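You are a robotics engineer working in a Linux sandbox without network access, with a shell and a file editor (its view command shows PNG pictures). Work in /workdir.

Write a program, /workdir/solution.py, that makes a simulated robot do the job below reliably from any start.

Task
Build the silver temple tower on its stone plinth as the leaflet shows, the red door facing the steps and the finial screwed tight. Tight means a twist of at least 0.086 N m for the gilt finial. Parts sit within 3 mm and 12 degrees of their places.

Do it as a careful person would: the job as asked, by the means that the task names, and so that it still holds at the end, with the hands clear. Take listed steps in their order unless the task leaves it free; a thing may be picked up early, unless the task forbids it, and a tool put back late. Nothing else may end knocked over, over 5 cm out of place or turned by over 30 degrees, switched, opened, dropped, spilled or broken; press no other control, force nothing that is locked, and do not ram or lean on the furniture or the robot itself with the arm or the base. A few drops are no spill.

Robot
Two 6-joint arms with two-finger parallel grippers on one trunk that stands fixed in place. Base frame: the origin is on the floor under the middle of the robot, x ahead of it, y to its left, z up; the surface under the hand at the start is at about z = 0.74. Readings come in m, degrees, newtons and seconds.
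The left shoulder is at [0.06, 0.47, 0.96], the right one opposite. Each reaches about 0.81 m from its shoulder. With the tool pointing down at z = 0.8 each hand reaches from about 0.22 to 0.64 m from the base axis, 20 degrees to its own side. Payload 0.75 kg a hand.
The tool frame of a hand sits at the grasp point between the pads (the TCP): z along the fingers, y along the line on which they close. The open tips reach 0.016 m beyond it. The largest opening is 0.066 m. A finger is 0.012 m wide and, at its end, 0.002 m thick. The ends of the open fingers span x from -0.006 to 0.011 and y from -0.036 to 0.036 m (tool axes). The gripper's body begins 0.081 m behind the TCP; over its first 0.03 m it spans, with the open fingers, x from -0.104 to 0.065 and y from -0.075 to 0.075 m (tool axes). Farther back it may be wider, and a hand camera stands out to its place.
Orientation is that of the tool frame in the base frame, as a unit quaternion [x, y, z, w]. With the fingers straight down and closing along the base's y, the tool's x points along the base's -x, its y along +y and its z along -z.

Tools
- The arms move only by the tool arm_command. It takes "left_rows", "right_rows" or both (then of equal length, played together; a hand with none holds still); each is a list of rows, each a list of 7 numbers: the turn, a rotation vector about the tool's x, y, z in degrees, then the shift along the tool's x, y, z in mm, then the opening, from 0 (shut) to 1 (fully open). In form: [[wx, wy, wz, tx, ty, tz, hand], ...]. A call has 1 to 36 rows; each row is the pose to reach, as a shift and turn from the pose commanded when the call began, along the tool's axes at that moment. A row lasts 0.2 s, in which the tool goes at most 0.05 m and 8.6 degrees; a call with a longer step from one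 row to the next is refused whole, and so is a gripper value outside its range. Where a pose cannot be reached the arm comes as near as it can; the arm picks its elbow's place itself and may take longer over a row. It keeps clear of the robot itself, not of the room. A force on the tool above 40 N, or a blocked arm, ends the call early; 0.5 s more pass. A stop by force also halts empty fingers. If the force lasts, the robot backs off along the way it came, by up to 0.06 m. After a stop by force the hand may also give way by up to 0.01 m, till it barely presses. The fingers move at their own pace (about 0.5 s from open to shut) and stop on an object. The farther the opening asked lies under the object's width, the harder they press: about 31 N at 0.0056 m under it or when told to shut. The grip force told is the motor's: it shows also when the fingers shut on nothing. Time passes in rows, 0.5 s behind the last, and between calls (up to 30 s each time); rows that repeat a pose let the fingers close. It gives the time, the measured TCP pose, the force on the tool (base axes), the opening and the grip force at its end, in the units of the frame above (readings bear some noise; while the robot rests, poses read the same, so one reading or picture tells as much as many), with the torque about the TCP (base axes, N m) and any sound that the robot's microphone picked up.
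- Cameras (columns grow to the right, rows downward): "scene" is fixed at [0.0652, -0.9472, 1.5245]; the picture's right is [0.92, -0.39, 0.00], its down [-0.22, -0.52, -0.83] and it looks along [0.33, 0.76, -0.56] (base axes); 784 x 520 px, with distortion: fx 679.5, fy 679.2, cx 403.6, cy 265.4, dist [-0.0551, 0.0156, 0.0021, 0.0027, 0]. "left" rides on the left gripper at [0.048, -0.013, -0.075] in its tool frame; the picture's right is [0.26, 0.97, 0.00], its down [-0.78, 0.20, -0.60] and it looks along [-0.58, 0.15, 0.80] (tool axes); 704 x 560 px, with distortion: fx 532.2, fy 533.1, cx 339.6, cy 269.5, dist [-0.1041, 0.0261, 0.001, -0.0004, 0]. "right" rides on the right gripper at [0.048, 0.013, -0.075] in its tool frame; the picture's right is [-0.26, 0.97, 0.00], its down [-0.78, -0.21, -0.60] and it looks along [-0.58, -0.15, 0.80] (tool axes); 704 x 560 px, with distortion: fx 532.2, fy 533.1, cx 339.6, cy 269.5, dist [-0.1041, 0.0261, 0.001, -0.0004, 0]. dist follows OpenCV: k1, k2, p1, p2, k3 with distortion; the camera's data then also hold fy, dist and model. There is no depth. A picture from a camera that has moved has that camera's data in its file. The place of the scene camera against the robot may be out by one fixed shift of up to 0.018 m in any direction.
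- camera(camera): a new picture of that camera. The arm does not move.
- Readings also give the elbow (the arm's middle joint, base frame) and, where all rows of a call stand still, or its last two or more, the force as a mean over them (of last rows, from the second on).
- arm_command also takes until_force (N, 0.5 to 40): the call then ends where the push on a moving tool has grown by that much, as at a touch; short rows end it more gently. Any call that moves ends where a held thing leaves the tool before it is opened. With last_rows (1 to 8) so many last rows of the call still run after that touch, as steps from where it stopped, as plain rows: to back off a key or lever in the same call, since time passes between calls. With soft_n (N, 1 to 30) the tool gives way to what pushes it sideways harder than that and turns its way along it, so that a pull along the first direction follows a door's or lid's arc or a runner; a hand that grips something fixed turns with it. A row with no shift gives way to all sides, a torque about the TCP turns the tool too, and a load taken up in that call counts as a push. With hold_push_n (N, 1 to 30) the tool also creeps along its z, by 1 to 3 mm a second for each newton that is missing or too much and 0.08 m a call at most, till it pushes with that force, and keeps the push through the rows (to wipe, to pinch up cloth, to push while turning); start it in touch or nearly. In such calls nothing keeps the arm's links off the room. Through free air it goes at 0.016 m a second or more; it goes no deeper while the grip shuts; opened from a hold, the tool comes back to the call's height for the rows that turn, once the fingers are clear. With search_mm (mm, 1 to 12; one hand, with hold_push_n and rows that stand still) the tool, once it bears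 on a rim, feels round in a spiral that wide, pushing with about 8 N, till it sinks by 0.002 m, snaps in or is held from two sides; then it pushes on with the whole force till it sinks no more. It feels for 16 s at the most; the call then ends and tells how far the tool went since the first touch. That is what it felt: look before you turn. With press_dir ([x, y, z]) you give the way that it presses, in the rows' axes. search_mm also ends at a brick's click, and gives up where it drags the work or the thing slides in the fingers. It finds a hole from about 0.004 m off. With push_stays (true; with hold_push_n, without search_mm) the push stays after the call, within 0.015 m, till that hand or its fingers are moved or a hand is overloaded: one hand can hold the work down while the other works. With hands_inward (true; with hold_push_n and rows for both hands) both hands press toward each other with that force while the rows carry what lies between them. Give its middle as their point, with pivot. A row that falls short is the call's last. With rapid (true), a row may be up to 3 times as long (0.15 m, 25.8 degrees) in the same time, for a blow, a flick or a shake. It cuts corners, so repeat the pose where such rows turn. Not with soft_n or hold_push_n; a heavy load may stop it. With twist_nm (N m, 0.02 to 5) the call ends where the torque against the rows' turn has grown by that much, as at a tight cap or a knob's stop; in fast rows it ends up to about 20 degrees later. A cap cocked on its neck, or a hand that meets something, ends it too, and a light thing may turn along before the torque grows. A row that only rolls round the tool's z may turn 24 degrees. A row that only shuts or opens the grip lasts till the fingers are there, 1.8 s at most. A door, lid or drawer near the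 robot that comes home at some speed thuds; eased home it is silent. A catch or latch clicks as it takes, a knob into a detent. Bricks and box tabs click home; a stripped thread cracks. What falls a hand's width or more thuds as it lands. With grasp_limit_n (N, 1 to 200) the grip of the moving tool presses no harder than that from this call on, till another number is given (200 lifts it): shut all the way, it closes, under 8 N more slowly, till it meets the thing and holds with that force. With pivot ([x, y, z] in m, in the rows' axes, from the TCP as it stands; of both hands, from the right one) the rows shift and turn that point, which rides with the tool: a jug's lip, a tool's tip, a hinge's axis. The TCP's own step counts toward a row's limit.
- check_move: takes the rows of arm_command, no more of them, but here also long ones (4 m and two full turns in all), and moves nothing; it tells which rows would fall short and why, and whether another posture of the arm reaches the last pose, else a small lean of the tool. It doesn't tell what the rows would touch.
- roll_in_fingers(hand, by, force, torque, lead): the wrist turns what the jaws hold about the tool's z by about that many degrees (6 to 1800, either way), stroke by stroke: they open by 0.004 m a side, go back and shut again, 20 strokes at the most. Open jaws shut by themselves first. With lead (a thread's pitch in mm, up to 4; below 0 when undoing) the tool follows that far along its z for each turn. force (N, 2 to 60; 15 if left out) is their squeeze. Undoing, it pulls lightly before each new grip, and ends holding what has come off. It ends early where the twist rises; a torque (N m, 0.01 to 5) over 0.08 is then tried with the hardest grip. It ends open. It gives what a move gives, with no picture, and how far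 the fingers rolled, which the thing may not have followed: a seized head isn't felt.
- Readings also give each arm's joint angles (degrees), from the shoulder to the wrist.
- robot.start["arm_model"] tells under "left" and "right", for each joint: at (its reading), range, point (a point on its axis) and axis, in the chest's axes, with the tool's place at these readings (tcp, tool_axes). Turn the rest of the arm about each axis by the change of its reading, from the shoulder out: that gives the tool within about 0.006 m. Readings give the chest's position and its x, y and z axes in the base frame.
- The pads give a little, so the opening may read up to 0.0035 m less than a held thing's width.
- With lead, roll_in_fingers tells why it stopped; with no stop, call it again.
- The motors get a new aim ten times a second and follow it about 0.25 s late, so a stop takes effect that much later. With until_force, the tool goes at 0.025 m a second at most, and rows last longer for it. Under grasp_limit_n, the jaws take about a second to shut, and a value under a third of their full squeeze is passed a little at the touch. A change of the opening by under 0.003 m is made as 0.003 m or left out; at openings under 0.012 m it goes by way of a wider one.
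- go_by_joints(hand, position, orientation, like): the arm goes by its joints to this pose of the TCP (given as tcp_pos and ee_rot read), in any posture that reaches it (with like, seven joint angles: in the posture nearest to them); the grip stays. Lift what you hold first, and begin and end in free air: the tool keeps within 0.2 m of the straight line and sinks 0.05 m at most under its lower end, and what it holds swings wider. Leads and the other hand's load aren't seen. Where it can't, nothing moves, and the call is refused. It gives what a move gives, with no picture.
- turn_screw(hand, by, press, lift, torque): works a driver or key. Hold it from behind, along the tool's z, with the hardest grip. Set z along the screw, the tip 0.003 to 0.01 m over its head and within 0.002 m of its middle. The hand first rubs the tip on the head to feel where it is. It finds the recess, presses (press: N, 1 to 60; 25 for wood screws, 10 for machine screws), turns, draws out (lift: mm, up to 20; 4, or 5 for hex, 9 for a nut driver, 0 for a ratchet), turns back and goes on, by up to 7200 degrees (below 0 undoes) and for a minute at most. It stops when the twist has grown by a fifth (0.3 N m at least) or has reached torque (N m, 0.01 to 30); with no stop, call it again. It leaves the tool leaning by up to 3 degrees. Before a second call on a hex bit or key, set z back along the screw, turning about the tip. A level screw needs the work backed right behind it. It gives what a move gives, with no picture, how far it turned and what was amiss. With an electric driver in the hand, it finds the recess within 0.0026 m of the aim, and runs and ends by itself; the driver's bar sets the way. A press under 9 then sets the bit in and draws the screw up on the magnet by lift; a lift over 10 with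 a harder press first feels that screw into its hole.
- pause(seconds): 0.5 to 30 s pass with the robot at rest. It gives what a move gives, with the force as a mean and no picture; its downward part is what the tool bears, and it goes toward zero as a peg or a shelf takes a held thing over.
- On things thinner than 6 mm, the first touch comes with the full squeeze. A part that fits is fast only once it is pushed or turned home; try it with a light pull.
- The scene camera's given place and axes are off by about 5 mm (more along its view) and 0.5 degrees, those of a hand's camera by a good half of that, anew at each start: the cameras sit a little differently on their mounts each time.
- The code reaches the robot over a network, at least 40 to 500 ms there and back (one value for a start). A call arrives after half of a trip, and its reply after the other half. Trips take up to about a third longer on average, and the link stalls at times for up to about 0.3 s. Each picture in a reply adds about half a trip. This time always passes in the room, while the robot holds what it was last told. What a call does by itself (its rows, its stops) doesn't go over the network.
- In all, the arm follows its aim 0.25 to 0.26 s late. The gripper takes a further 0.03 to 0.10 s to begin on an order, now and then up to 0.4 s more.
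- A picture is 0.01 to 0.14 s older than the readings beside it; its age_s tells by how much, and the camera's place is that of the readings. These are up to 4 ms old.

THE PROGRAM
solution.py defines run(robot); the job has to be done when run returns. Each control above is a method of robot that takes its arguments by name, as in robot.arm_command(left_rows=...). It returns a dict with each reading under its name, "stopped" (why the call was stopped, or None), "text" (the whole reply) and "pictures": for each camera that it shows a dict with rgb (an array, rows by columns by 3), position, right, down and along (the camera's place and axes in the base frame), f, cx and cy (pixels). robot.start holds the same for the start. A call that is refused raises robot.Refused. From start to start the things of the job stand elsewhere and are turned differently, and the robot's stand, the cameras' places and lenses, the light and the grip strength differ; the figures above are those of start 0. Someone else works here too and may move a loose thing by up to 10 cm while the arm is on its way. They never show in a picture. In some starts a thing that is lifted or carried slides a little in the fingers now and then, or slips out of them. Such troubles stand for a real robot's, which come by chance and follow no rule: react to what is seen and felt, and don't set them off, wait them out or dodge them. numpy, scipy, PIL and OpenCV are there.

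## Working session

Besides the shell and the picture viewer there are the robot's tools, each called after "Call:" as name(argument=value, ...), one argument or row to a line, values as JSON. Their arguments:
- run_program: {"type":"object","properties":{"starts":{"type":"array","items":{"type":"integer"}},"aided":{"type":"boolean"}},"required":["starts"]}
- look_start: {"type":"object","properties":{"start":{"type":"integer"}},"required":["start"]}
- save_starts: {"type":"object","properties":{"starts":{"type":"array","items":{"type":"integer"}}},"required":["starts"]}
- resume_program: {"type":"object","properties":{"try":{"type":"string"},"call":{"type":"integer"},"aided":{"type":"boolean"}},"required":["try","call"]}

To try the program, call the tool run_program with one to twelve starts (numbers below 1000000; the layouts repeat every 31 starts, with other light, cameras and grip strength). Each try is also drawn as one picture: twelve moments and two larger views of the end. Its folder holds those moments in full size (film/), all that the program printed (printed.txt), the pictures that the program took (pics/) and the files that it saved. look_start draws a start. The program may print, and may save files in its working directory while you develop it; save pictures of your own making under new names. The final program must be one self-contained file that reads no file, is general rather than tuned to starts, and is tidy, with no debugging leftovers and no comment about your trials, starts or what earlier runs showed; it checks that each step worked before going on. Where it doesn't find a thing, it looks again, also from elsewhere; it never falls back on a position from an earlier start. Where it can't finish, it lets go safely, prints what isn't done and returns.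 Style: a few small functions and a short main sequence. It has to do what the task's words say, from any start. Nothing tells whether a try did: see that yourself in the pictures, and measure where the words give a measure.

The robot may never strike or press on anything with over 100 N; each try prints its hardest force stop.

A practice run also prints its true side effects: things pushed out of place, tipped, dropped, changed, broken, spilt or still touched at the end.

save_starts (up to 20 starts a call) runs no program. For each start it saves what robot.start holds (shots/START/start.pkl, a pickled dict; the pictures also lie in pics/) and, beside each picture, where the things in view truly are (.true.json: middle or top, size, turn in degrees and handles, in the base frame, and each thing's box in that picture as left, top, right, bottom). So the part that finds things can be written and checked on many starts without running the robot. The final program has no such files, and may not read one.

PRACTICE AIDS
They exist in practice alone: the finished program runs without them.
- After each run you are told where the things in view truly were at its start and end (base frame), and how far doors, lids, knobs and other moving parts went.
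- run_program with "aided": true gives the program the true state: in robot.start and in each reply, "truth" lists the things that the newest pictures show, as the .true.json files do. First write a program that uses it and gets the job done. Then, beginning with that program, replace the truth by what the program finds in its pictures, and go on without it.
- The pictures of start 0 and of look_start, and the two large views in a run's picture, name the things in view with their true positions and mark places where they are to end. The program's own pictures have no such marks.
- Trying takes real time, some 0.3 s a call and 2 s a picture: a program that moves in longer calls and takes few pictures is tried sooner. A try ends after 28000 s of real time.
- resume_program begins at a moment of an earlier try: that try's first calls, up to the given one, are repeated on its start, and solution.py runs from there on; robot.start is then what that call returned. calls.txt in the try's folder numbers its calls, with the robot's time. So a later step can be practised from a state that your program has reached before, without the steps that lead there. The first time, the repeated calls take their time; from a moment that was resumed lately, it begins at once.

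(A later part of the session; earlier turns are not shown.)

```bash
cd /workdir; cat src/d_calib.py src/e_shape.py
```

```text
# ---------------------------------------------------------------- calibration on the parts' holes

def sample(image, pixels):
    """The image's values at an array of pixels; 0 outside it."""
    count = pixels.size // 2
    rows = np.resize(pixels.astype(np.float32), (count // 256 + 1, 256, 2))
    values = cv2.remap(image, rows, None, cv2.INTER_LINEAR).reshape((-1,) + image.shape[2:])
    return values[:count].reshape(pixels.shape[:-1] + image.shape[2:])


def table_grid(spacing, height):
    x, y = np.mgrid[0.12:0.75:spacing, -0.52:0.55:spacing]
    return np.dstack([x, y, np.full(x.shape, TABLE + height)])


PLANE = table_grid(CELL, 0)


def peaks(score, size, least):
    """Indices of the local maxima above a least value, the highest first."""
    found = (score == cv2.dilate(score, np.ones((size, size)))) & (score > least)
    return np.argwhere(found)[np.argsort(-score[found])]


def find_holes(view):
    """Pixels of small dark spots that are ringed by something brighter."""
    plane = table_grid(0.001, 0.015)
    pixels = view.project(plane)
    grey = sample(view.rgb[..., :2].mean(-1, dtype=np.float32), pixels)
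    middle = cv2.GaussianBlur(grey, (0, 0), 1.3)
    ring = cv2.erode(cv2.GaussianBlur(grey, (0, 0), 0.7), cv2.circle(np.zeros((15, 15), np.uint8), (7, 7), 7, 1))
    score = (ring - middle) / (ring + 10) * sample(view.open, pixels)
    around, spots = np.mgrid[-7:8, -7:8], []
    for i, j in peaks(score[7:-7, 7:-7], 9, 0.3) + 7:
        depth = ring[i, j] * 0.8 - grey[i - 7:i + 8, j - 7:j + 8]
        weight = np.clip(depth / max(ring[i, j] * 0.8 - middle[i, j] * 1.2, 1), 0, 1) * (norm(around, axis=0) < 7)
        spots.append(plane[i, j] + np.r_[(around * weight).sum((1, 2)) / weight.sum() * 0.001, 0])
    return view.project(np.reshape(spots, (-1, 3)))


class Marks:
    """Holes seen from many poses; adjusting them together with the arms' faults calibrates the arms."""

    def __init__(self, views, arms=()):
        self.arms, self.sightings = arms, []
        self.points, self.height, self.doubt = np.zeros((0, 3)), np.zeros(0), np.zeros(0)
        for view in views:
            self.add(view)

    def add(self, view):
        """Matches the view's holes with the known ones, keeps the others as new, and adjusts everything."""
        view.place()
        pixels = find_holes(view)
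        if not len(pixels):
            return
        marks = np.full(len(pixels), -1)
        if len(self.points):
            offsets = np.stack([view.cast(pixels, point[2]) - point for point in self.points], 1)[..., :2]
            trials = np.vstack([[0, 0], offsets[norm(offsets, axis=-1) < 0.05]])
            gaps = norm(offsets - trials[:, None, None], axis=-1)
            votes = np.exp(-(gaps.min(2) / 0.01) ** 2).sum(1) - (norm(trials, axis=1) / 0.04) ** 2
            gaps = gaps[votes.argmax()]
            marks = np.where(gaps.min(1) < 0.018, gaps.argmin(1), -1)
        known = marks >= 0
        self.sightings.append((view, marks[known], pixels[known]))
        if known.any():
            self.adjust()
        marks[~known] = len(self.points) + np.arange((~known).sum())
        if not known.all():
            self.points = np.vstack([self.points, view.cast(pixels[~known], TABLE + 0.015)])
            self.height = np.r_[self.height, np.full((~known).sum(), TABLE + 0.015)]
            self.doubt = np.r_[self.doubt, np.full((~known).sum(), 0.006)]
        self.sightings[-1] = (view, marks, pixels)

    def misfit(self, values):
        faults, points = np.split(values, [len(self.arms) * len(DOUBT)])
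        self.points = points.reshape(-1, 3)
        for arm, fault in zip(self.arms, faults.reshape(-1, len(DOUBT))):
            arm.fault = fault * DOUBT
        errors = []
        for view, marks, pixels in self.sightings:
            view.place()
            error = (view.project(self.points[marks]) - pixels) / 0.6
            errors.append((error / (1 + (error ** 2).sum(1, keepdims=True) / 4) ** 0.35).ravel())
        return np.concatenate(errors + [faults, (self.points[:, 2] - self.height) / self.doubt])

    def adjust(self):
        values = np.concatenate([arm.fault / DOUBT for arm in self.arms] + [self.points.ravel()])
        self.misfit(least_squares(self.misfit, values, x_scale="jac", ftol=1e-3, max_nfev=12).x)


# ---------------------------------------------------------------- shapes and their edges in pictures

class Shape:
    """A square or round body given by (half width, height) pairs, with points along its edges."""

    def __init__(self, name, millimetres, sides=4, hole=True):
        self.name, self.profile, self.round = name, np.array(millimetres) / 1000, sides > 4
        self.half, self.height = self.profile.max(0)
        turn = np.radians(np.arange(sides + 1) * 360 / sides + 45)
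        rim = np.c_[np.cos(turn), np.sin(turn)] / (1 if self.round else np.cos(np.pi / 4))
        rings = np.array([np.c_[rim * half, np.full(sides + 1, z)] for half, z in self.profile])
        walls = np.cross(rings[:-1, 1:] - rings[:-1, :-1], rings[1:, :-1] - rings[:-1, :-1])
        faces = np.concatenate([np.tile(-UP, (1, sides, 1)), walls, np.tile(UP, (1, sides, 1))])
        edges = []
        for k, s in itertools.product(range(len(rings)), range(sides)):
            if np.cross(faces[k, s], faces[k + 1, s]) @ (rings[k, s] - rings[k, s + 1]) > 0:
                edges.append((rings[k, s], rings[k, s + 1], faces[k, s], faces[k + 1, s], 0.6 * (not self.round)))
            if k:
                edges.append((rings[k - 1, s], rings[k, s], faces[k, s - 1], faces[k, s], 0.3 * (not self.round)))
            if hole and k in (0, len(rings) - 1):
                a, b = (np.r_[rim[s + n] * HOLE / 2, self.profile[k, 1]] for n in (0, 1))
                edges.append((a, b, faces[-1 if k else 0, 0], faces[-1 if k else 0, 0], 2.0))
        spread = []
        for a, b, one, other, crease in edges:
            count = int(norm(b - a) ** 0.5 / 0.02) + 1
            spread += [np.r_[a + (b - a) * (n + 0.5) / count, (b - a) / norm(b - a), one, other, crease,
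                             norm(b - a) / count * 100] for n in range(count)]
        self.edges = np.array(spread)

    def on(self, other, lowest):
        """This shape together with another, from this height upward."""
        both, edges = copy.copy(self), np.vstack([self.edges, other.edges])
        both.edges = edges[edges[:, 2] > lowest]
        return both

    def evidence(self, views, poses):
        """For each pose, how well the views show this shape's edges there, and how much edge was in sight."""
        total, seen = np.zeros((2, len(poses)))
        points, along, *faces, crease, length = np.split(self.edges, [3, 6, 9, 12, 13], axis=1)
        for view in views:
            rays = carry(inv(poses), [view.eye]) - points
            one, other = (np.einsum("pij,ij->pi", rays, normals) > 0 for normals in faces)
            weight = ((one ^ other) + (one & other) * crease.T) * length.T
            shown = np.nonzero(weight)
            pixels, ahead = (view.project(carry(poses, points + along * gap)[shown]) for gap in (0, 0.0005))
            across = (ahead - pixels)[:, ::-1] * [1, -1]
            across *= 1.2 / (norm(across, axis=1, keepdims=True) + 1e-9)
            step = norm(sample(view.tones, pixels + across) - sample(view.tones, pixels - across), axis=1)
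            weight = weight[shown] * sample(view.open, pixels)
            total += np.bincount(shown[0], weight * np.log((step + 0.05) / 0.17), len(poses))
            seen += np.bincount(shown[0], weight, len(poses))
        return total, seen

    def fit(self, views, pose, steps, reach=2):
        """The best pose near the given one, searched in shrinking steps, and how crisp its edges are."""
        free, best = np.flatnonzero(steps), np.zeros(np.count_nonzero(steps))
        top = shift(z=self.height)
        for scale in (1, 1, 0.5, 0.5, 0.25, 0.25, 0.12, 0.12, 0.06):
            grid = best + np.array(list(itertools.product(range(-reach, reach + 1), repeat=len(free)))) * scale
            trials = pose @ top @ nudge(grid @ np.diag(steps)[free]) @ inv(top)
            total, seen = self.evidence(views, trials)
            choice = (total - 0.03 * (grid ** 2).sum(1)).argmax()
            best, reach = grid[choice], 1
        return trials[choice], total[choice] / (seen[choice] + 1)


def roof(name, width):
    return Shape(f"{name} roof", [(width / 2, 0), (width / 2, 7), (11, 17)])


TERRACE, SHRINE = Shape("terrace", [(29, 0), (29, 14)]), Shape("shrine room", [(17, 0), (17, 30)])
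SPACER, CROWN = Shape("spacer", [(10, 0), (10, 11)]), Shape("crown block", [(11, 0), (11, 7.5), (8, 10)])
TOWER = [TERRACE, SHRINE, roof("widest", 58), SPACER, roof("wide", 51), SPACER, roof("medium", 44), SPACER,
         roof("narrow", 37), SPACER, roof("narrowest", 30), CROWN]
FINIAL = Shape("finial", [(8.7, 0), (8.7, 10.5), (3.5, 15.5), (6.2, 20), (2.3, 27), (0.8, 36)], 16, hole=False)
SLAB = Shape("plinth", [(55, 0), (55, 28)], hole=False)

ROD = Shape("rod", [(3, 160), (3, 208)], hole=False)
STUD = Shape("stud", [(2.5, 208), (2.5, 221), (1.5, 222)], 16, hole=False)
```

```bash
cd /workdir; cat src/f_bench.py src/g_survey.py
```

```text
# ---------------------------------------------------------------- the bench and ways across it

@dataclass(eq=False)
class Thing:
    shape: Shape
    pose: np.ndarray
    door_known: bool = False

    def corners(self):
        half, height = self.shape.half, self.shape.height
        return carry(self.pose, list(itertools.product((-half, half), (-half, half), (0, height))))

    def middle(self):
        return self.corners().mean(0)

    def lying(self):
        return abs(self.pose[2, 2]) < 0.7

    def opening(self):
        return min(2 * self.shape.half + 0.014, WIDEST)


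def footprint(plinth):
    steps = box_points((-0.015, -0.075, 0), (0.015, 0, SLAB.height), 1)
    return np.vstack([Thing(SLAB, plinth).corners(), carry(plinth, steps)])


def lifted(tools, opening, height=HOVER):
    """Tool poses raised by this height; from under the edge of the robot's stand they also draw outward."""
    outward = np.clip(2 * (STAND_FRONT + 0.01 + 0.6 * opening - tools[..., 0, 3]), 0, 0.07)
    return shift(x=outward * (tools[..., 2, 3] < TABLE + 0.035) * height / HOVER, z=height) @ tools


def cells(points):
    """Rows and columns of the table's map for these points."""
    index = ((points[..., :2] - PLANE[0, 0, :2]) / CELL).round().astype(np.int32)
    return tuple(np.moveaxis(np.clip(index, 0, np.subtract(PLANE.shape[:2], 1)), -1, 0))


def paint(image, points, value):
    cv2.fillConvexPoly(image, cv2.convexHull(np.column_stack(cells(points)[::-1]).astype(np.int32)), float(value))


def disc(radius):
    return cv2.getStructuringElement(cv2.MORPH_ELLIPSE, (2 * round(radius / CELL) + 1,) * 2)


class Heights:
    """How high things reach over the table, for keeping the arms clear of them."""

    def __init__(self, bench, *without, tower=True):
        self.map, self.grown = bench.ground.copy(), {}
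        solids = [thing.corners() for thing in bench.things if thing not in without]
        if tower:
            solids += [footprint(bench.plinth),
                       carry(bench.plinth, box_points((-0.03, -0.03, 0), (0.03, 0.03, bench.level()), 1)),
                       carry(bench.plinth, box_points((-0.005, -0.005, 0), (0.005, 0.005, bench.summit()), 1))]
        for corners in sorted(solids, key=lambda points: points[:, 2].max()):
            paint(self.map, corners, corners[:, 2].max())

    def under(self, points, margin):
        """The greatest height within the margin around each point."""
        if margin not in self.grown:
            self.grown[margin] = cv2.dilate(self.map, disc(margin))
        return self.grown[margin][cells(points)]

    def avoids(self, points, beside, above):
        """For each set of points, whether it keeps these distances from everything, the robot's stand included."""
        x, z = points[..., 0], points[..., 2]
        at_stand = (x < STAND_FRONT + beside / 2 + 0.002) & (z > STAND_BOTTOM) & (z < STAND_TOP + above)
        return ((z > self.under(points, beside) + above) & ~at_stand).all(-1)

    def clear(self, arm, joints, opening, roomy=False):
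        """For each joint position, whether the arm can take it without touching anything."""
        fine = leeway(joints) > 0
        wrist, tool = (arm.root() @ pose for pose in links(arm.side, joints[fine] + arm.fault[:6]))
        body = np.concatenate([carry(tool, GRIPPER), carry(wrist, SLEEVE)], 1)
        tips = fingers(opening).reshape(-1, 3)
        tips = carry(tool, np.vstack([tips, arm.held.corners()]) if roomy and arm.held else tips)
        margins = ((0.022, 0.02), (0.02, 0.02)) if roomy else ((0.01, 0.005), (0.002, 0))
        fine[fine] = self.avoids(body, *margins[0]) & self.avoids(tips, *margins[1])
        return fine

    def ease(self, arm, tools, opening, rise=HOVER):
        """For each tool pose, how freely the arm comes down to it from that much higher; 0 where it cannot."""
        heights = np.linspace(0, rise, int(rise / 0.05) + 2)
        joints = arm.joints_for(np.array([lifted(tools.reshape(-1, 4, 4), opening, height) for height in heights]))
        ease = np.clip(leeway(joints).min(0), 0, 12) * (np.ptp(joints, axis=0).max(-1) < 90)
        for level in joints:
            ease[ease > 0] *= self.clear(arm, level[ease > 0], opening)
        return ease

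    def way(self, arm, start, end):
        """Joint positions of a clear way, by lifting the arm at both ends as far as is needed."""
        def leg(a, b, roomy):
            return self.clear(arm, np.linspace(a, b, int(abs(b - a).max() / 1.5) + 2)[1:], arm.grip, roomy).all()

        def exits(joints):
            lifted = joints + [[waist, -lift, bend, 0, 0, 0] for lift, bend, waist in itertools.product(
                (0, 6, 14, 25, 40), (0, 12, -12), (0, 8, -8))]
            return [via for via in lifted[self.clear(arm, lifted, arm.grip, True)] if leg(joints, via, False)][:16]

        pairs = itertools.product(exits(start.clip(LOWEST + 0.1, HIGHEST - 0.1)), exits(end))
        for a, b in sorted(pairs, key=lambda pair: abs(pair[0] - start).sum() + abs(pair[1] - end).sum()):
            if leg(a, b, True):
                return [a, b, end]
        raise Mishap(f"no clear way for the {arm.side} arm")


class Bench:
    """What is known of the arms and of the job's things."""

    def __init__(self, robot):
        self.robot, self.arms = robot, [Arm(robot, side) for side in ("left", "right")]
        self.todo = TOWER + [FINIAL]
        self.things, self.plinth, self.ground = [], None, None
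        self.surveyed = self.placed = self.upset = self.tight = False

    def level(self):
        """Height of the tower so far."""
        return SLAB.height + sum(shape.height for shape in TOWER[:len(TOWER) + 1 - len(self.todo)])

    def summit(self):
        return STUD.height if len(self.todo) > 1 else self.level() + FINIAL.height

    def travel(self, arm, joints):
        """Moves one arm to a joint position, after sending the other one to rest."""
        for mover in sorted(self.arms, key=lambda each: each is arm):
            goal = joints if mover is arm else REST
            if abs(goal - mover.goal).max() > 3:
                mover.follow(Heights(self).way(mover, mover.goal, goal) if self.ground is not None else [goal], learn=True)


# ---------------------------------------------------------------- finding the things

def against_wood(view, plane):
    """The plane's colours in log units against the bare wood, and where the view shows them."""
    tones, shown = sample(view.tones, view.project(plane)), view.shows(plane)
    return tones - np.median(tones[shown & (plane[..., 0] > 0.25)], 0), shown


def top_view(views, plane):
    """The plane's colours as most views show them."""
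    layers = [np.ma.array(tones, mask=~shown[..., None].repeat(3, -1))
              for tones, shown in (against_wood(view, plane) for view in views)]
    return np.ma.median(np.ma.stack(layers), 0).filled(0).astype(np.float32)


def find_plinth(views):
    """The pose of the big grey square, turned so that its bright steps lie toward -y."""
    plane = table_grid(0.004, SLAB.height)
    grey = np.clip(top_view(views, plane) @ np.float32([-1, 0, 1]), 0, 0.35)
    blobs = plane[tuple(peaks(2 * cv2.blur(grey, (23, 23)) - cv2.blur(grey, (43, 43)) * 1.6, 15, 0.1)[:3].T)]
    dx, dy, yaw = np.mgrid[-0.009:0.01:0.003, -0.009:0.01:0.003, 0:90:3].reshape(3, -1)
    fits = []
    for blob in blobs:
        shown, poses = [view for view in views if view.shows(blob)], standing(blob[0] + dx, blob[1] + dy, yaw)
        fits.append(SLAB.fit(shown, poses[SLAB.evidence(shown, poses)[0].argmax()], [0.0015, 0.0015, 0, 0, 0, 1.5]))
    note('plinth', [(pose[:2, 3] - blob[:2], blob[:2], round(quality, 2)) for blob, (pose, quality) in zip(blobs, fits)])
    pose, quality = max(fits, key=lambda fit: fit[1], default=(None, -1))
    if quality < 0.25:
        raise Mishap("the plinth is not to be seen")
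    sides = pose @ spin(2, np.arange(0, 360, 90))
    patch = carry(sides, box_points((-0.008, -0.052, SLAB.height), (0.008, -0.04, SLAB.height), 0.004))
    brightness = [np.where(view.shows(patch), sample(view.tones, view.project(patch)).sum(-1), np.nan) for view in views]
    return sides[np.nanmedian(np.hstack(brightness), 1).argmax()]


def rate_hole(views, point):
    """For each kind of part, how well it explains the hole at this point, and its pose there."""
    ring = point + spin(2, np.arange(0, 360, 20))[:, :3, 0] * 0.007
    gilt = np.mean([np.median(sample(view.tones, view.project(ring)) @ [0, 1, -1]) for view in views]) > 0.2
    rated = {}
    for shape in set(TOWER):
        poses = shift(*point - UP * shape.height) @ spin(2, np.arange(0, 90, 3))
        total = shape.evidence(views, poses)[0] / len(views)
        squareness = total.max() - total.mean()
        if squareness > 3 and abs(point[2] - TABLE - shape.height) < 0.007:
            rated[shape] = total.max() + squareness + 8 * (gilt and shape is SPACER), poses[total.argmax()]
    return rated


def find_parts(bench, views):
    """The parts that stand on the table, found by their holes; the first time they also refine the calibration."""
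    marks, wanted = Marks(views), bench.todo[:-1]
    seen_in = [[view for view, known, _ in marks.sightings if mark in known] for mark in range(len(marks.points))]
    rated = [rate_hole(seen, point) if len(seen) > 1 else {} for seen, point in zip(seen_in, marks.points)]
    scores = np.array([[rates.get(shape, [0])[0] for rates in rated] for shape in wanted]).reshape(-1, len(rated))
    best = np.array([max((score for score, _ in rates.values()), default=0) for rates in rated])
    scores *= (scores > best - 6) & (scores > 15)
    found = [(wanted[part], mark) for part, mark in zip(*linear_sum_assignment(-scores)) if scores[part, mark]]
    if bench.ground is None:
        for shape, mark in found:
            marks.height[mark], marks.doubt[mark] = TABLE + shape.height, 0.0007
        marks.arms = bench.arms
        marks.adjust()
        for view in views:
            view.place()
    return [Thing(shape, shape.fit(seen_in[mark], standing(*marks.points[mark, :2], yaw_of(rated[mark][shape][1])),
                                   [0.0005, 0.0005, 0, 0, 0, 2], 1)[0]) for shape, mark in found]


def find_finial(bench, views):
    """The finial, lying or standing at one of the gilt spots that nothing else explains."""
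    plane = table_grid(0.002, FINIAL.half)
    gilt = cv2.GaussianBlur(top_view(views, plane) @ np.float32([0, 1, -1]), (0, 0), 2)
    spots = plane[tuple(peaks(gilt - cv2.blur(gilt, (21, 21)), 11, 0.04).T)]
    taken = np.array([thing.middle()[:2] for thing in bench.things] + [bench.plinth[:2, 3]])
    gaps = norm(spots[:, None, :2] - taken, axis=-1).min(1)
    lying = np.array([spin(2, yaw) @ spin(1, 90) @ shift(z=-along)
                      for yaw in range(0, 360, 12) for along in (0.006, 0.009, 0.012)])
    fits = []
    for spot in spots[(gaps > 0.02) & (spots[:, 0] > 0.17)][:8]:
        shown, poses = [view for view in views if view.shows(spot)], shift(*spot) @ lying
        total, seen = FINIAL.evidence(shown, poses)
        for pose, quality in (FINIAL.fit(shown, poses[total.argmax()], [0, 0.0015, 0.0015, 5, 0, 0], 1),
                              FINIAL.fit(shown, standing(*spot[:2], 0), [0.003, 0.003, 0, 0, 0, 0])):
            fits.append((pose, (quality - np.mean(total / (seen + 1))) * len(shown) ** 0.5))
    note('finial', [(pose[:2, 3], round(score, 2)) for pose, score in sorted(fits, key=lambda fit: -fit[1])[:3]])
    pose, score = max(fits, key=lambda fit: fit[1], default=(None, 0))
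    return [Thing(FINIAL, pose)] if score > 1.75 else []


def survey(bench):
    """Looks the table over with both hands and notes where everything is."""
    views = []
    for arm, joints in itertools.product(bench.arms, SURVEY):
        bench.travel(arm, joints)
        views.append(arm.look())
    identify(bench, views)


def find_ground(bench, views):
    """Heights of the surroundings: bare wood, a trace more where nothing may be put, and other people's things."""
    votes, seen = np.zeros((2,) + PLANE.shape[:2])
    for view in views:
        tones, shown = against_wood(view, PLANE)
        tones, shown = cv2.medianBlur(tones, 5), cv2.erode(shown.astype(np.uint8), disc(0.006))
        edges = cv2.morphologyEx(tones.mean(-1), cv2.MORPH_GRADIENT, np.ones((3, 3)))
        votes, seen = votes + shown * (tones.std(-1) < 0.075) * (edges < 0.12), seen + shown
    ours = np.zeros(PLANE.shape[:2], np.uint8)
    for corners in [thing.corners() for thing in bench.things] + [footprint(bench.plinth)]:
        paint(ours, corners, 1)
    bare = ((votes > 0.6 * seen) & (seen > 1)) | cv2.dilate(ours, disc(0.016))
    bare = cv2.morphologyEx(bare, cv2.MORPH_CLOSE, disc(0.002))
    labels, x = cv2.connectedComponents(bare, connectivity=4)[1], PLANE[..., 0]
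    table = labels == np.bincount(labels[bare > 0]).argmax()
    foreign = ~cv2.morphologyEx(bare, cv2.MORPH_CLOSE, disc(0.006)).astype(bool) & (x > np.percentile(x[table], 3))
    for thing in bench.things:
        foreign &= norm(PLANE - thing.middle(), axis=-1) > 0.05
    leaflet = (x - x[ours > 0].max() - 0.015) * 1.4
    return np.float32(TABLE + np.where(foreign, np.maximum(leaflet, 0.058), TRACE * (~table | (x < 0.2))))


def sits(bench, views):
    """Whether the views show the part whose turn it is on the tower."""
    shape = bench.todo[0]
    steps = [0.0006, 0.0006, 0.0015, 0, 0, 0] if shape is FINIAL else [0.0006, 0.0006, 0.0005, 0, 0, 2]
    pose, quality = shape.fit(views, bench.plinth @ shift(z=bench.level()), steps, 1)
    note('sits', shape.name, (between(bench.plinth @ shift(z=bench.level()), pose) * [1e3, 1e3, 1e3, 1, 1, 1]).round(1), round(quality, 2))
    return quality > CRISP


def identify(bench, views):
    if bench.ground is None:
        Marks(views, bench.arms)
    bench.things = find_parts(bench, views)
    bench.plinth = find_plinth(views)
    bench.things += find_finial(bench, views)
    shape = bench.todo[0]
    if sum(thing.shape is shape for thing in bench.things) < bench.todo.count(shape) and sits(bench, views):
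        bench.todo = bench.todo[1:]
    ground = find_ground(bench, views)
    bench.ground = ground if bench.ground is None else np.minimum(ground, bench.ground)
    bench.surveyed, bench.placed = True, False
    note('found', len(bench.things), 'of', len(bench.todo), 'plinth', bench.plinth[:2, 3].round(3), round(yaw_of(bench.plinth)))


def look_at(bench, target, eyes):
    """A view of the target from the first of these places that a hand's camera can get to, if any."""
    heights = Heights(bench)
    turns = pointing(*np.mgrid[0:360:15, -10:60:10].reshape(2, -1))
    for eye, arm in itertools.product(eyes, sorted(bench.arms, key=lambda arm: norm(arm.shoulder[:3, 3] - target))):
        tools = shift(*(eye - (turns @ arm.mount)[:, :3, 3]).T) @ turns
        x, y, z = carry(inv(tools @ arm.mount), [target])[:, 0].T
        joints = arm.joints_for(tools[np.hypot(x, y + 0.12 * z) < 0.12 * z])
        joints = joints[heights.clear(arm, joints, WIDEST, roomy=True)]
        if len(joints):
            bench.travel(arm, min(joints, key=lambda each: abs(each - arm.goal).max()))
            return arm.look()
    return None


def redness(view, pose):
    """How much redder than its top the shrine room is where a door in its -y face would be."""
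    door = box_points((-0.002, -SHRINE.half, 0.007), (0.002, -SHRINE.half, 0.015), 0.002)
    top = box_points((-0.012, -0.012, SHRINE.height), (0.012, 0.012, SHRINE.height), 0.008)
    return np.subtract(*(np.median(sample(view.tones, view.project(carry(pose, points))) @ [1, -2, 1])
                         for points in (door, top)))


def find_door(bench, shrine):
    """Looks at the shrine room's faces in turn and, once sure, turns its pose so that the door is toward -y."""
    faces, plain = shrine.pose @ spin(2, np.arange(0, 360, 90)), []
    for k in np.argsort(faces[:, 0, 1])[::-1]:
        eyes = carry(faces[k], [[x, y, z] for y, z in ((-0.11, 0.17), (-0.08, 0.17), (-0.13, 0.25))
                                for x in (0, 0.06, -0.06)])
        view = look_at(bench, shrine.middle(), eyes)
        if view:
            face = refit(SHRINE, view, faces[k])
            note('door', k, round(redness(view, face), 2), round(yaw_of(face)))
            if redness(view, face) > 0.25:
                shrine.pose, shrine.door_known = face, True
                return
            plain.append(k)
    if len(plain) == 3:
        shrine.pose, shrine.door_known = np.delete(faces, plain, 0)[0], True


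def refit(shape, view, pose):
    """The exact pose of a thing that should be near this one, standing or lying."""
    if view is None:
        raise Mishap(f"the {shape.name} cannot be looked at")
    steps = [0.002, 0.002, 0, 0, 0, 2 * (not shape.round)] if pose[2, 2] > 0.7 else [0, 0.002, 0.002, 3, 0, 0]
    found, quality = shape.fit([view], pose, steps, 3)
    note('refit', shape.name, (between(pose, found) * [1e3, 1e3, 1e3, 1, 1, 1]).round(1), round(quality, 2))
    if quality < CRISP:
        raise Mishap(f"the {shape.name} is not where it should be")
    return found
```

```bash
cd /workdir; cat src/h_plan.py src/i_moves.py src/j_tower.py
```

```text
# ---------------------------------------------------------------- planning how to carry things

@dataclass
class Move:
    """A way to carry a thing: the arm, the tool's pose in the thing's frame, and the pose the thing is to get."""
    arm: Arm
    hand: np.ndarray
    goal: np.ndarray
    ease: float = 12
    skew: float = 0

    def grasp(self, thing):
        """The tool's pose and opening for taking the thing; closing pads turn a thing that they meet askew."""
        pose = thing.pose.copy()
        pose[:3, :3] = (spin(2, self.skew) @ pose)[:3, :3]
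        return pose @ self.hand, WIDEST if self.skew else thing.opening()


def hold(thing, azimuth, tilt):
    """Tool pose in the thing's frame, with the fingertips just clear of the table and of the plane of its foot."""
    tool = pointing(azimuth, tilt)
    tips = carry(tool, [[-0.003, 0, 0.016], [0.009, 0, 0.016]])
    axis, foot = thing.pose[:3, 2], thing.pose[:3, 3]
    if thing.lying():
        tool[:3, 3] = foot + axis * (0.0015 - (tips @ axis).min())
    elif thing.shape is FINIAL:
        tool[:3, 3] = foot
    else:
        tool[:3, 3] = foot - tips.mean(0) - (tips[0] - tips[1]) * np.clip(tilt / 110, -0.35, 0.35)
    tool[2, 3] = TABLE + (0.008 if thing.shape is SHRINE else 0.002) - tips[:, 2].min()
    return inv(thing.pose) @ tool


def holds(bench, thing, tilts):
    """Pairs of an arm and a way of holding the thing."""
    if thing.lying():
        azimuths = yaw_of(thing.pose @ spin(1, -90)) + np.array([0, 180])
    else:
        azimuths = yaw_of(thing.pose) + np.arange(0, 360, 30 if thing.shape.round else 90)
    return [(arm, hold(thing, azimuth, tilt)) for tilt in tilts for azimuth in azimuths for arm in bench.arms]


def moves_to(bench, heights, thing, tilts, goals, rise=HOVER):
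    """For each arm and way of holding the thing, the move to the first goal that it reaches with ease."""
    moves = []
    for arm, hand in holds(bench, thing, tilts):
        for some in np.array_split(goals, len(goals) // 300 + 1):
            ease = heights.ease(arm, some @ hand, thing.opening(), rise)
            if ease.any():
                moves.append(Move(arm, hand, some[ease.argmax()], ease.max()))
                break
    return moves


def free_poses(heights, thing):
    """The thing's pose carried to free spots of the table, the nearest first, in all turns."""
    spots, (x, y, _) = table_grid(0.025, 0).reshape(-1, 3), thing.middle()
    spots = spots[np.argsort(norm(spots - thing.middle(), axis=1))]
    turns = spin(2, np.arange(0, 360, 24)) @ shift(-x, -y) @ thing.pose
    poses = (shift(spots[:, 0], spots[:, 1])[:, None] @ turns).reshape(-1, 4, 4)
    half, height = thing.shape.half, thing.shape.height
    body = carry(poses, box_points((-half, -half, 0), (half, half, height), 0.025))
    return poses[heights.under(body, 0.016).max(1) < TABLE + TRACE / 2]


def starts_for(heights, thing, moves):
    """The free poses from which one of the moves could begin."""
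    poses = free_poses(heights, thing)
    fine = np.zeros(len(poses), bool)
    for move in moves:
        fine[~fine] = heights.ease(move.arm, poses[~fine] @ move.hand, thing.opening()) > 5
    return poses[fine]


def takeable(heights, thing, moves, askew):
    """The first of the moves that can begin where the thing is, or None."""
    for skew in (0, 12, -12, 24, -24) if askew and thing.shape.half < 0.024 else (0,):
        trials = [replace(move, skew=skew) for move in moves]
        ease = [min(heights.ease(move.arm, *move.grasp(thing))[0], move.ease, 6) for move in trials]
        if any(ease):
            return trials[np.argmax(ease)]
    return None


def first_move(bench, heights, thing, moves):
    """One of the moves if it can begin where the thing is, or else one that takes it nearer to such a start."""
    for relays in range(3):
        if move := takeable(heights, thing, moves, askew=relays > 0):
            return move
        moves = moves_to(bench, heights, thing, TABLE_TILTS, starts_for(heights, thing, moves))
    raise Mishap(f"the {thing.shape.name} cannot be taken where it is")


def toward_rod(bench, thing):
    """The next move that takes the thing onto the rod or nearer to that; a lying finial is stood up first."""
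    heights, upright = Heights(bench, thing), thing
    if thing.lying():
        upright = Thing(thing.shape, standing(*thing.middle()[:2], 0))
    turns = np.arange(0, 360, 30 if thing.shape is FINIAL else 360 if thing.shape is SHRINE else 90)
    moves = moves_to(bench, Heights(bench, thing, tower=False), upright, (0,) if thing.shape is FINIAL else ROD_TILTS,
                     bench.plinth @ standing(0, 0, turns, bench.level()), ABOVE - bench.level())
    if thing.lying():
        moves = moves_to(bench, heights, thing, RIGHTING_TILTS, starts_for(heights, upright, moves))
    return first_move(bench, heights, thing, moves)


def aside(bench, thing, allowed):
    """The next move that takes the thing to a free spot of which the function allows the pose."""
    heights = Heights(bench, thing)
    poses = free_poses(heights, thing)
    return first_move(bench, heights, thing, moves_to(bench, heights, thing, TABLE_TILTS, poses[allowed(poses)]))


# ---------------------------------------------------------------- picking up and setting down

def check_grip(arm, shape, width):
    if not width - 0.005 < arm.opening < width + 0.003:
        raise Mishap(f"the {shape.name} is not between the pads, which are {arm.opening * 1000:.0f} mm apart")


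def check_hold(arm):
    """Measures how the thing lies between the pads, and gives the view with the thing left out."""
    held = arm.held
    check_grip(arm, held.shape, 2 * held.shape.half)
    view = arm.look()
    tool = arm.tool(view.joints)
    across = abs(held.pose[1, :3]).argmax()
    steps = np.r_[[0.0012] * 3, 0, 0, 0]
    steps[across], steps[3 + across] = 0.0003, 2
    steps[2] *= held.shape is not FINIAL
    pose, quality = held.shape.fit([view], tool @ held.pose, steps)
    note('held', (between(tool @ held.pose, pose) * [1e3, 1e3, 1e3, 1, 1, 1]).round(1), round(quality, 2))
    if quality < CRISP:
        raise Mishap(f"the {held.shape.name} has shifted in the fingers")
    held.pose = inv(tool) @ pose
    view.hide(carry(tool, held.corners()))
    return view


def pick(bench, thing, move):
    """Takes a close look at the thing, grips it and lifts it a little."""
    arm = move.arm
    hover = lifted(*move.grasp(thing))
    if hover[2, 0] < -0.1:
        eyes = carry(shift(*thing.middle()) @ spin(2, np.arange(0, 360, 60)), [[0.05, 0, 0.17], [0.1, 0, 0.25]])
        view = look_at(bench, thing.middle(), eyes.swapaxes(0, 1).reshape(-1, 3))
    else:
        bench.travel(arm, arm.joints_for(hover))
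        view = arm.look()
    thing.pose = refit(thing.shape, view, thing.pose)
    grasp, opening = move.grasp(thing)
    bench.travel(arm, arm.joints_for(lifted(grasp, opening)))
    arm.set_grip(opening)
    for height in (0.012, 0):
        arm.glide(lifted(grasp, opening, height))
        arm.settle(lifted(grasp, opening, height), 0.001, 4)
    note('at grasp', (between(grasp, arm.tool()) * [1e3, 1e3, 1e3, 1, 1, 1]).round(1))
    arm.set_grip(0)
    check_grip(arm, thing.shape, 2 * thing.shape.half)
    arm.held, arm.origin = Thing(thing.shape, inv(move.hand), thing.door_known), thing.pose
    bench.things.remove(thing)
    arm.glide(lifted(grasp, opening))


def let_go(arm, rise):
    """Opens the fingers and draws the hand straight up."""
    arm.set_grip(arm.held.opening())
    arm.held = None
    arm.glide(shift(z=rise) @ arm.tool(arm.goal), 0.02)
    arm.set_grip(WIDEST)


def set_down(bench, arm, goal):
    bench.travel(arm, arm.joints_for(shift(z=HOVER) @ goal @ inv(arm.held.pose)))
    check_grip(arm, arm.held.shape, 2 * arm.held.shape.half)
    for height in (0.012, 0):
        release = shift(z=height) @ goal @ inv(arm.held.pose)
        arm.glide(release)
        arm.settle(release, 0.001, 2)
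    bench.things.append(Thing(arm.held.shape, goal, arm.held.door_known))
    let_go(arm, HOVER)


# ---------------------------------------------------------------- threading parts onto the rod

def tool_over(arm, goal, height, x=0.0, y=0.0):
    """Tool pose that has the held part over its goal, with its foot at this height over the table."""
    return shift(x, y, TABLE + height - goal[2, 3]) @ goal @ inv(arm.held.pose)


def foot_height(arm):
    return (arm.tool() @ arm.held.pose)[2, 3] - TABLE


def sight_rod(bench, arm, goal):
    """Finds the rod's tip from two sides with the part in hand, and gives the goal as it then lies."""
    view = check_hold(arm)
    room = cv2.erode(view.open, np.ones((31, 31)), borderValue=0)
    tip = carry(bench.plinth, [UP * STUD.height, UP * 0.2])
    offsets = (spin(2, np.arange(0, 360, 20))[:, None, :2, 0] * np.c_[0.025:0.07:0.01]).reshape(-1, 2)
    tools = tool_over(arm, goal, ABOVE, *offsets.T)
    shown = sample(room, view.project(carry(arm.tool(view.joints) @ inv(tools), tip))).min(1) > 0.9
    pairs = list(itertools.combinations(offsets[shown & (leeway(arm.joints_for(tools)) > -1.5)], 2))
    if not pairs:
        raise Mishap("the rod cannot be seen past the part")
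    first, second = min(pairs, key=lambda pair: (norm(pair[0]) + norm(pair[1])) / norm(pair[0] - pair[1]) ** 0.6)
    bench.travel(arm, arm.joints_for(tool_over(arm, goal, ABOVE)))
    views = []
    for offset in (first, second):
        arm.glide(tool_over(arm, goal, ABOVE, *offset), 0.02)
        views.append(check_hold(arm))
    pose, quality = STUD.on(ROD, bench.level()).fit(views, bench.plinth, [0.001, 0.001, 0, 0, 0, 0], 5)
    note('rod', first.round(3), second.round(3), ((pose - bench.plinth)[:2, 3] * 1e3).round(1), round(quality, 2))
    if quality < CRISP:
        raise Mishap("the rod is not where it should be")
    goal, bench.plinth = pose @ inv(bench.plinth) @ goal, pose
    return goal


def sinks(arm, goal, height, stride=0.003):
    """Lowers the held part to this height, with one more push if it lags; tells whether it got there."""
    arm.glide(tool_over(arm, goal, height), stride)
    if foot_height(arm) > height + 0.003:
        arm.glide(tool_over(arm, goal, height - 0.005))
    note('sink', round(height, 3), (between(shift(z=TABLE + height - goal[2, 3]) @ goal, arm.tool() @ arm.held.pose) * [1e3, 1e3, 1e3, 1, 1, 1]).round(1))
    return foot_height(arm) < height + 0.005


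def dab(arm, goal, ledge, radii):
    """Dabs at growing distances round the goal until the part sinks past the ledge; gives the goal that did it."""
    offsets = [(0, 0)] + [spin(2, turn + 30 * k)[:2, 0] * radius
                          for k, radius in enumerate(radii) for turn in (0, 180, 60, 240, 120, 300)]
    for offset in offsets:
        trial = shift(*offset) @ goal
        arm.glide(tool_over(arm, trial, ledge + 0.004))
        arm.settle(tool_over(arm, trial, ledge + 0.004))
        if sinks(arm, trial, ledge - 0.008):
            return trial
        arm.glide(tool_over(arm, trial, ledge + 0.004))
    raise Mishap(f"the {arm.held.shape.name} does not go onto the rod")


def thread(bench, arm, goal):
    """Leads the held part over the stud and the rod's shoulder, and down onto the tower."""
    goal = sight_rod(bench, arm, goal)
    arm.glide(tool_over(arm, goal, ABOVE - 0.005), 0.02)
    arm.settle(tool_over(arm, goal, ABOVE - 0.005), 0.001)
    check_hold(arm)
    goal = dab(arm, goal, STUD.height, (0.002, 0.004))
    if arm.held.shape is not FINIAL:
        goal = dab(arm, goal, ROD.height, (0.0008, 0.0016))
        for height in np.linspace(0.2, bench.level() - 0.001, int((0.21 - bench.level()) / 0.035) + 2)[1:]:
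            if not sinks(arm, goal, height, 0.008):
                raise Mishap(f"the {arm.held.shape.name} sticks on the rod")
    let_go(arm, ABOVE + 0.015 - bench.level())
    if not sits(bench, [inspect(bench)]):
        raise Mishap(f"the {bench.todo[0].name} is not to be seen on the tower")
    bench.todo = bench.todo[1:]


def inspect(bench):
    """Looks at the tower from above and aside, takes the plinth's pose anew, and gives the view."""
    eyes = carry(bench.plinth @ spin(2, np.arange(15, 360, 30)), [[0.12, 0, 0.37], [0.17, 0, 0.34]])
    eyes = eyes[np.argsort([min(norm(arm.tool()[:3, 3] - eye) for arm in bench.arms) for eye in eyes[:, 0]])]
    view = look_at(bench, bench.plinth[:3, 3] + UP * bench.level() * 0.6, np.vstack([eyes[:, 0], eyes[:, 1]]))
    bench.plinth = refit(SLAB, view, bench.plinth)
    return view
```

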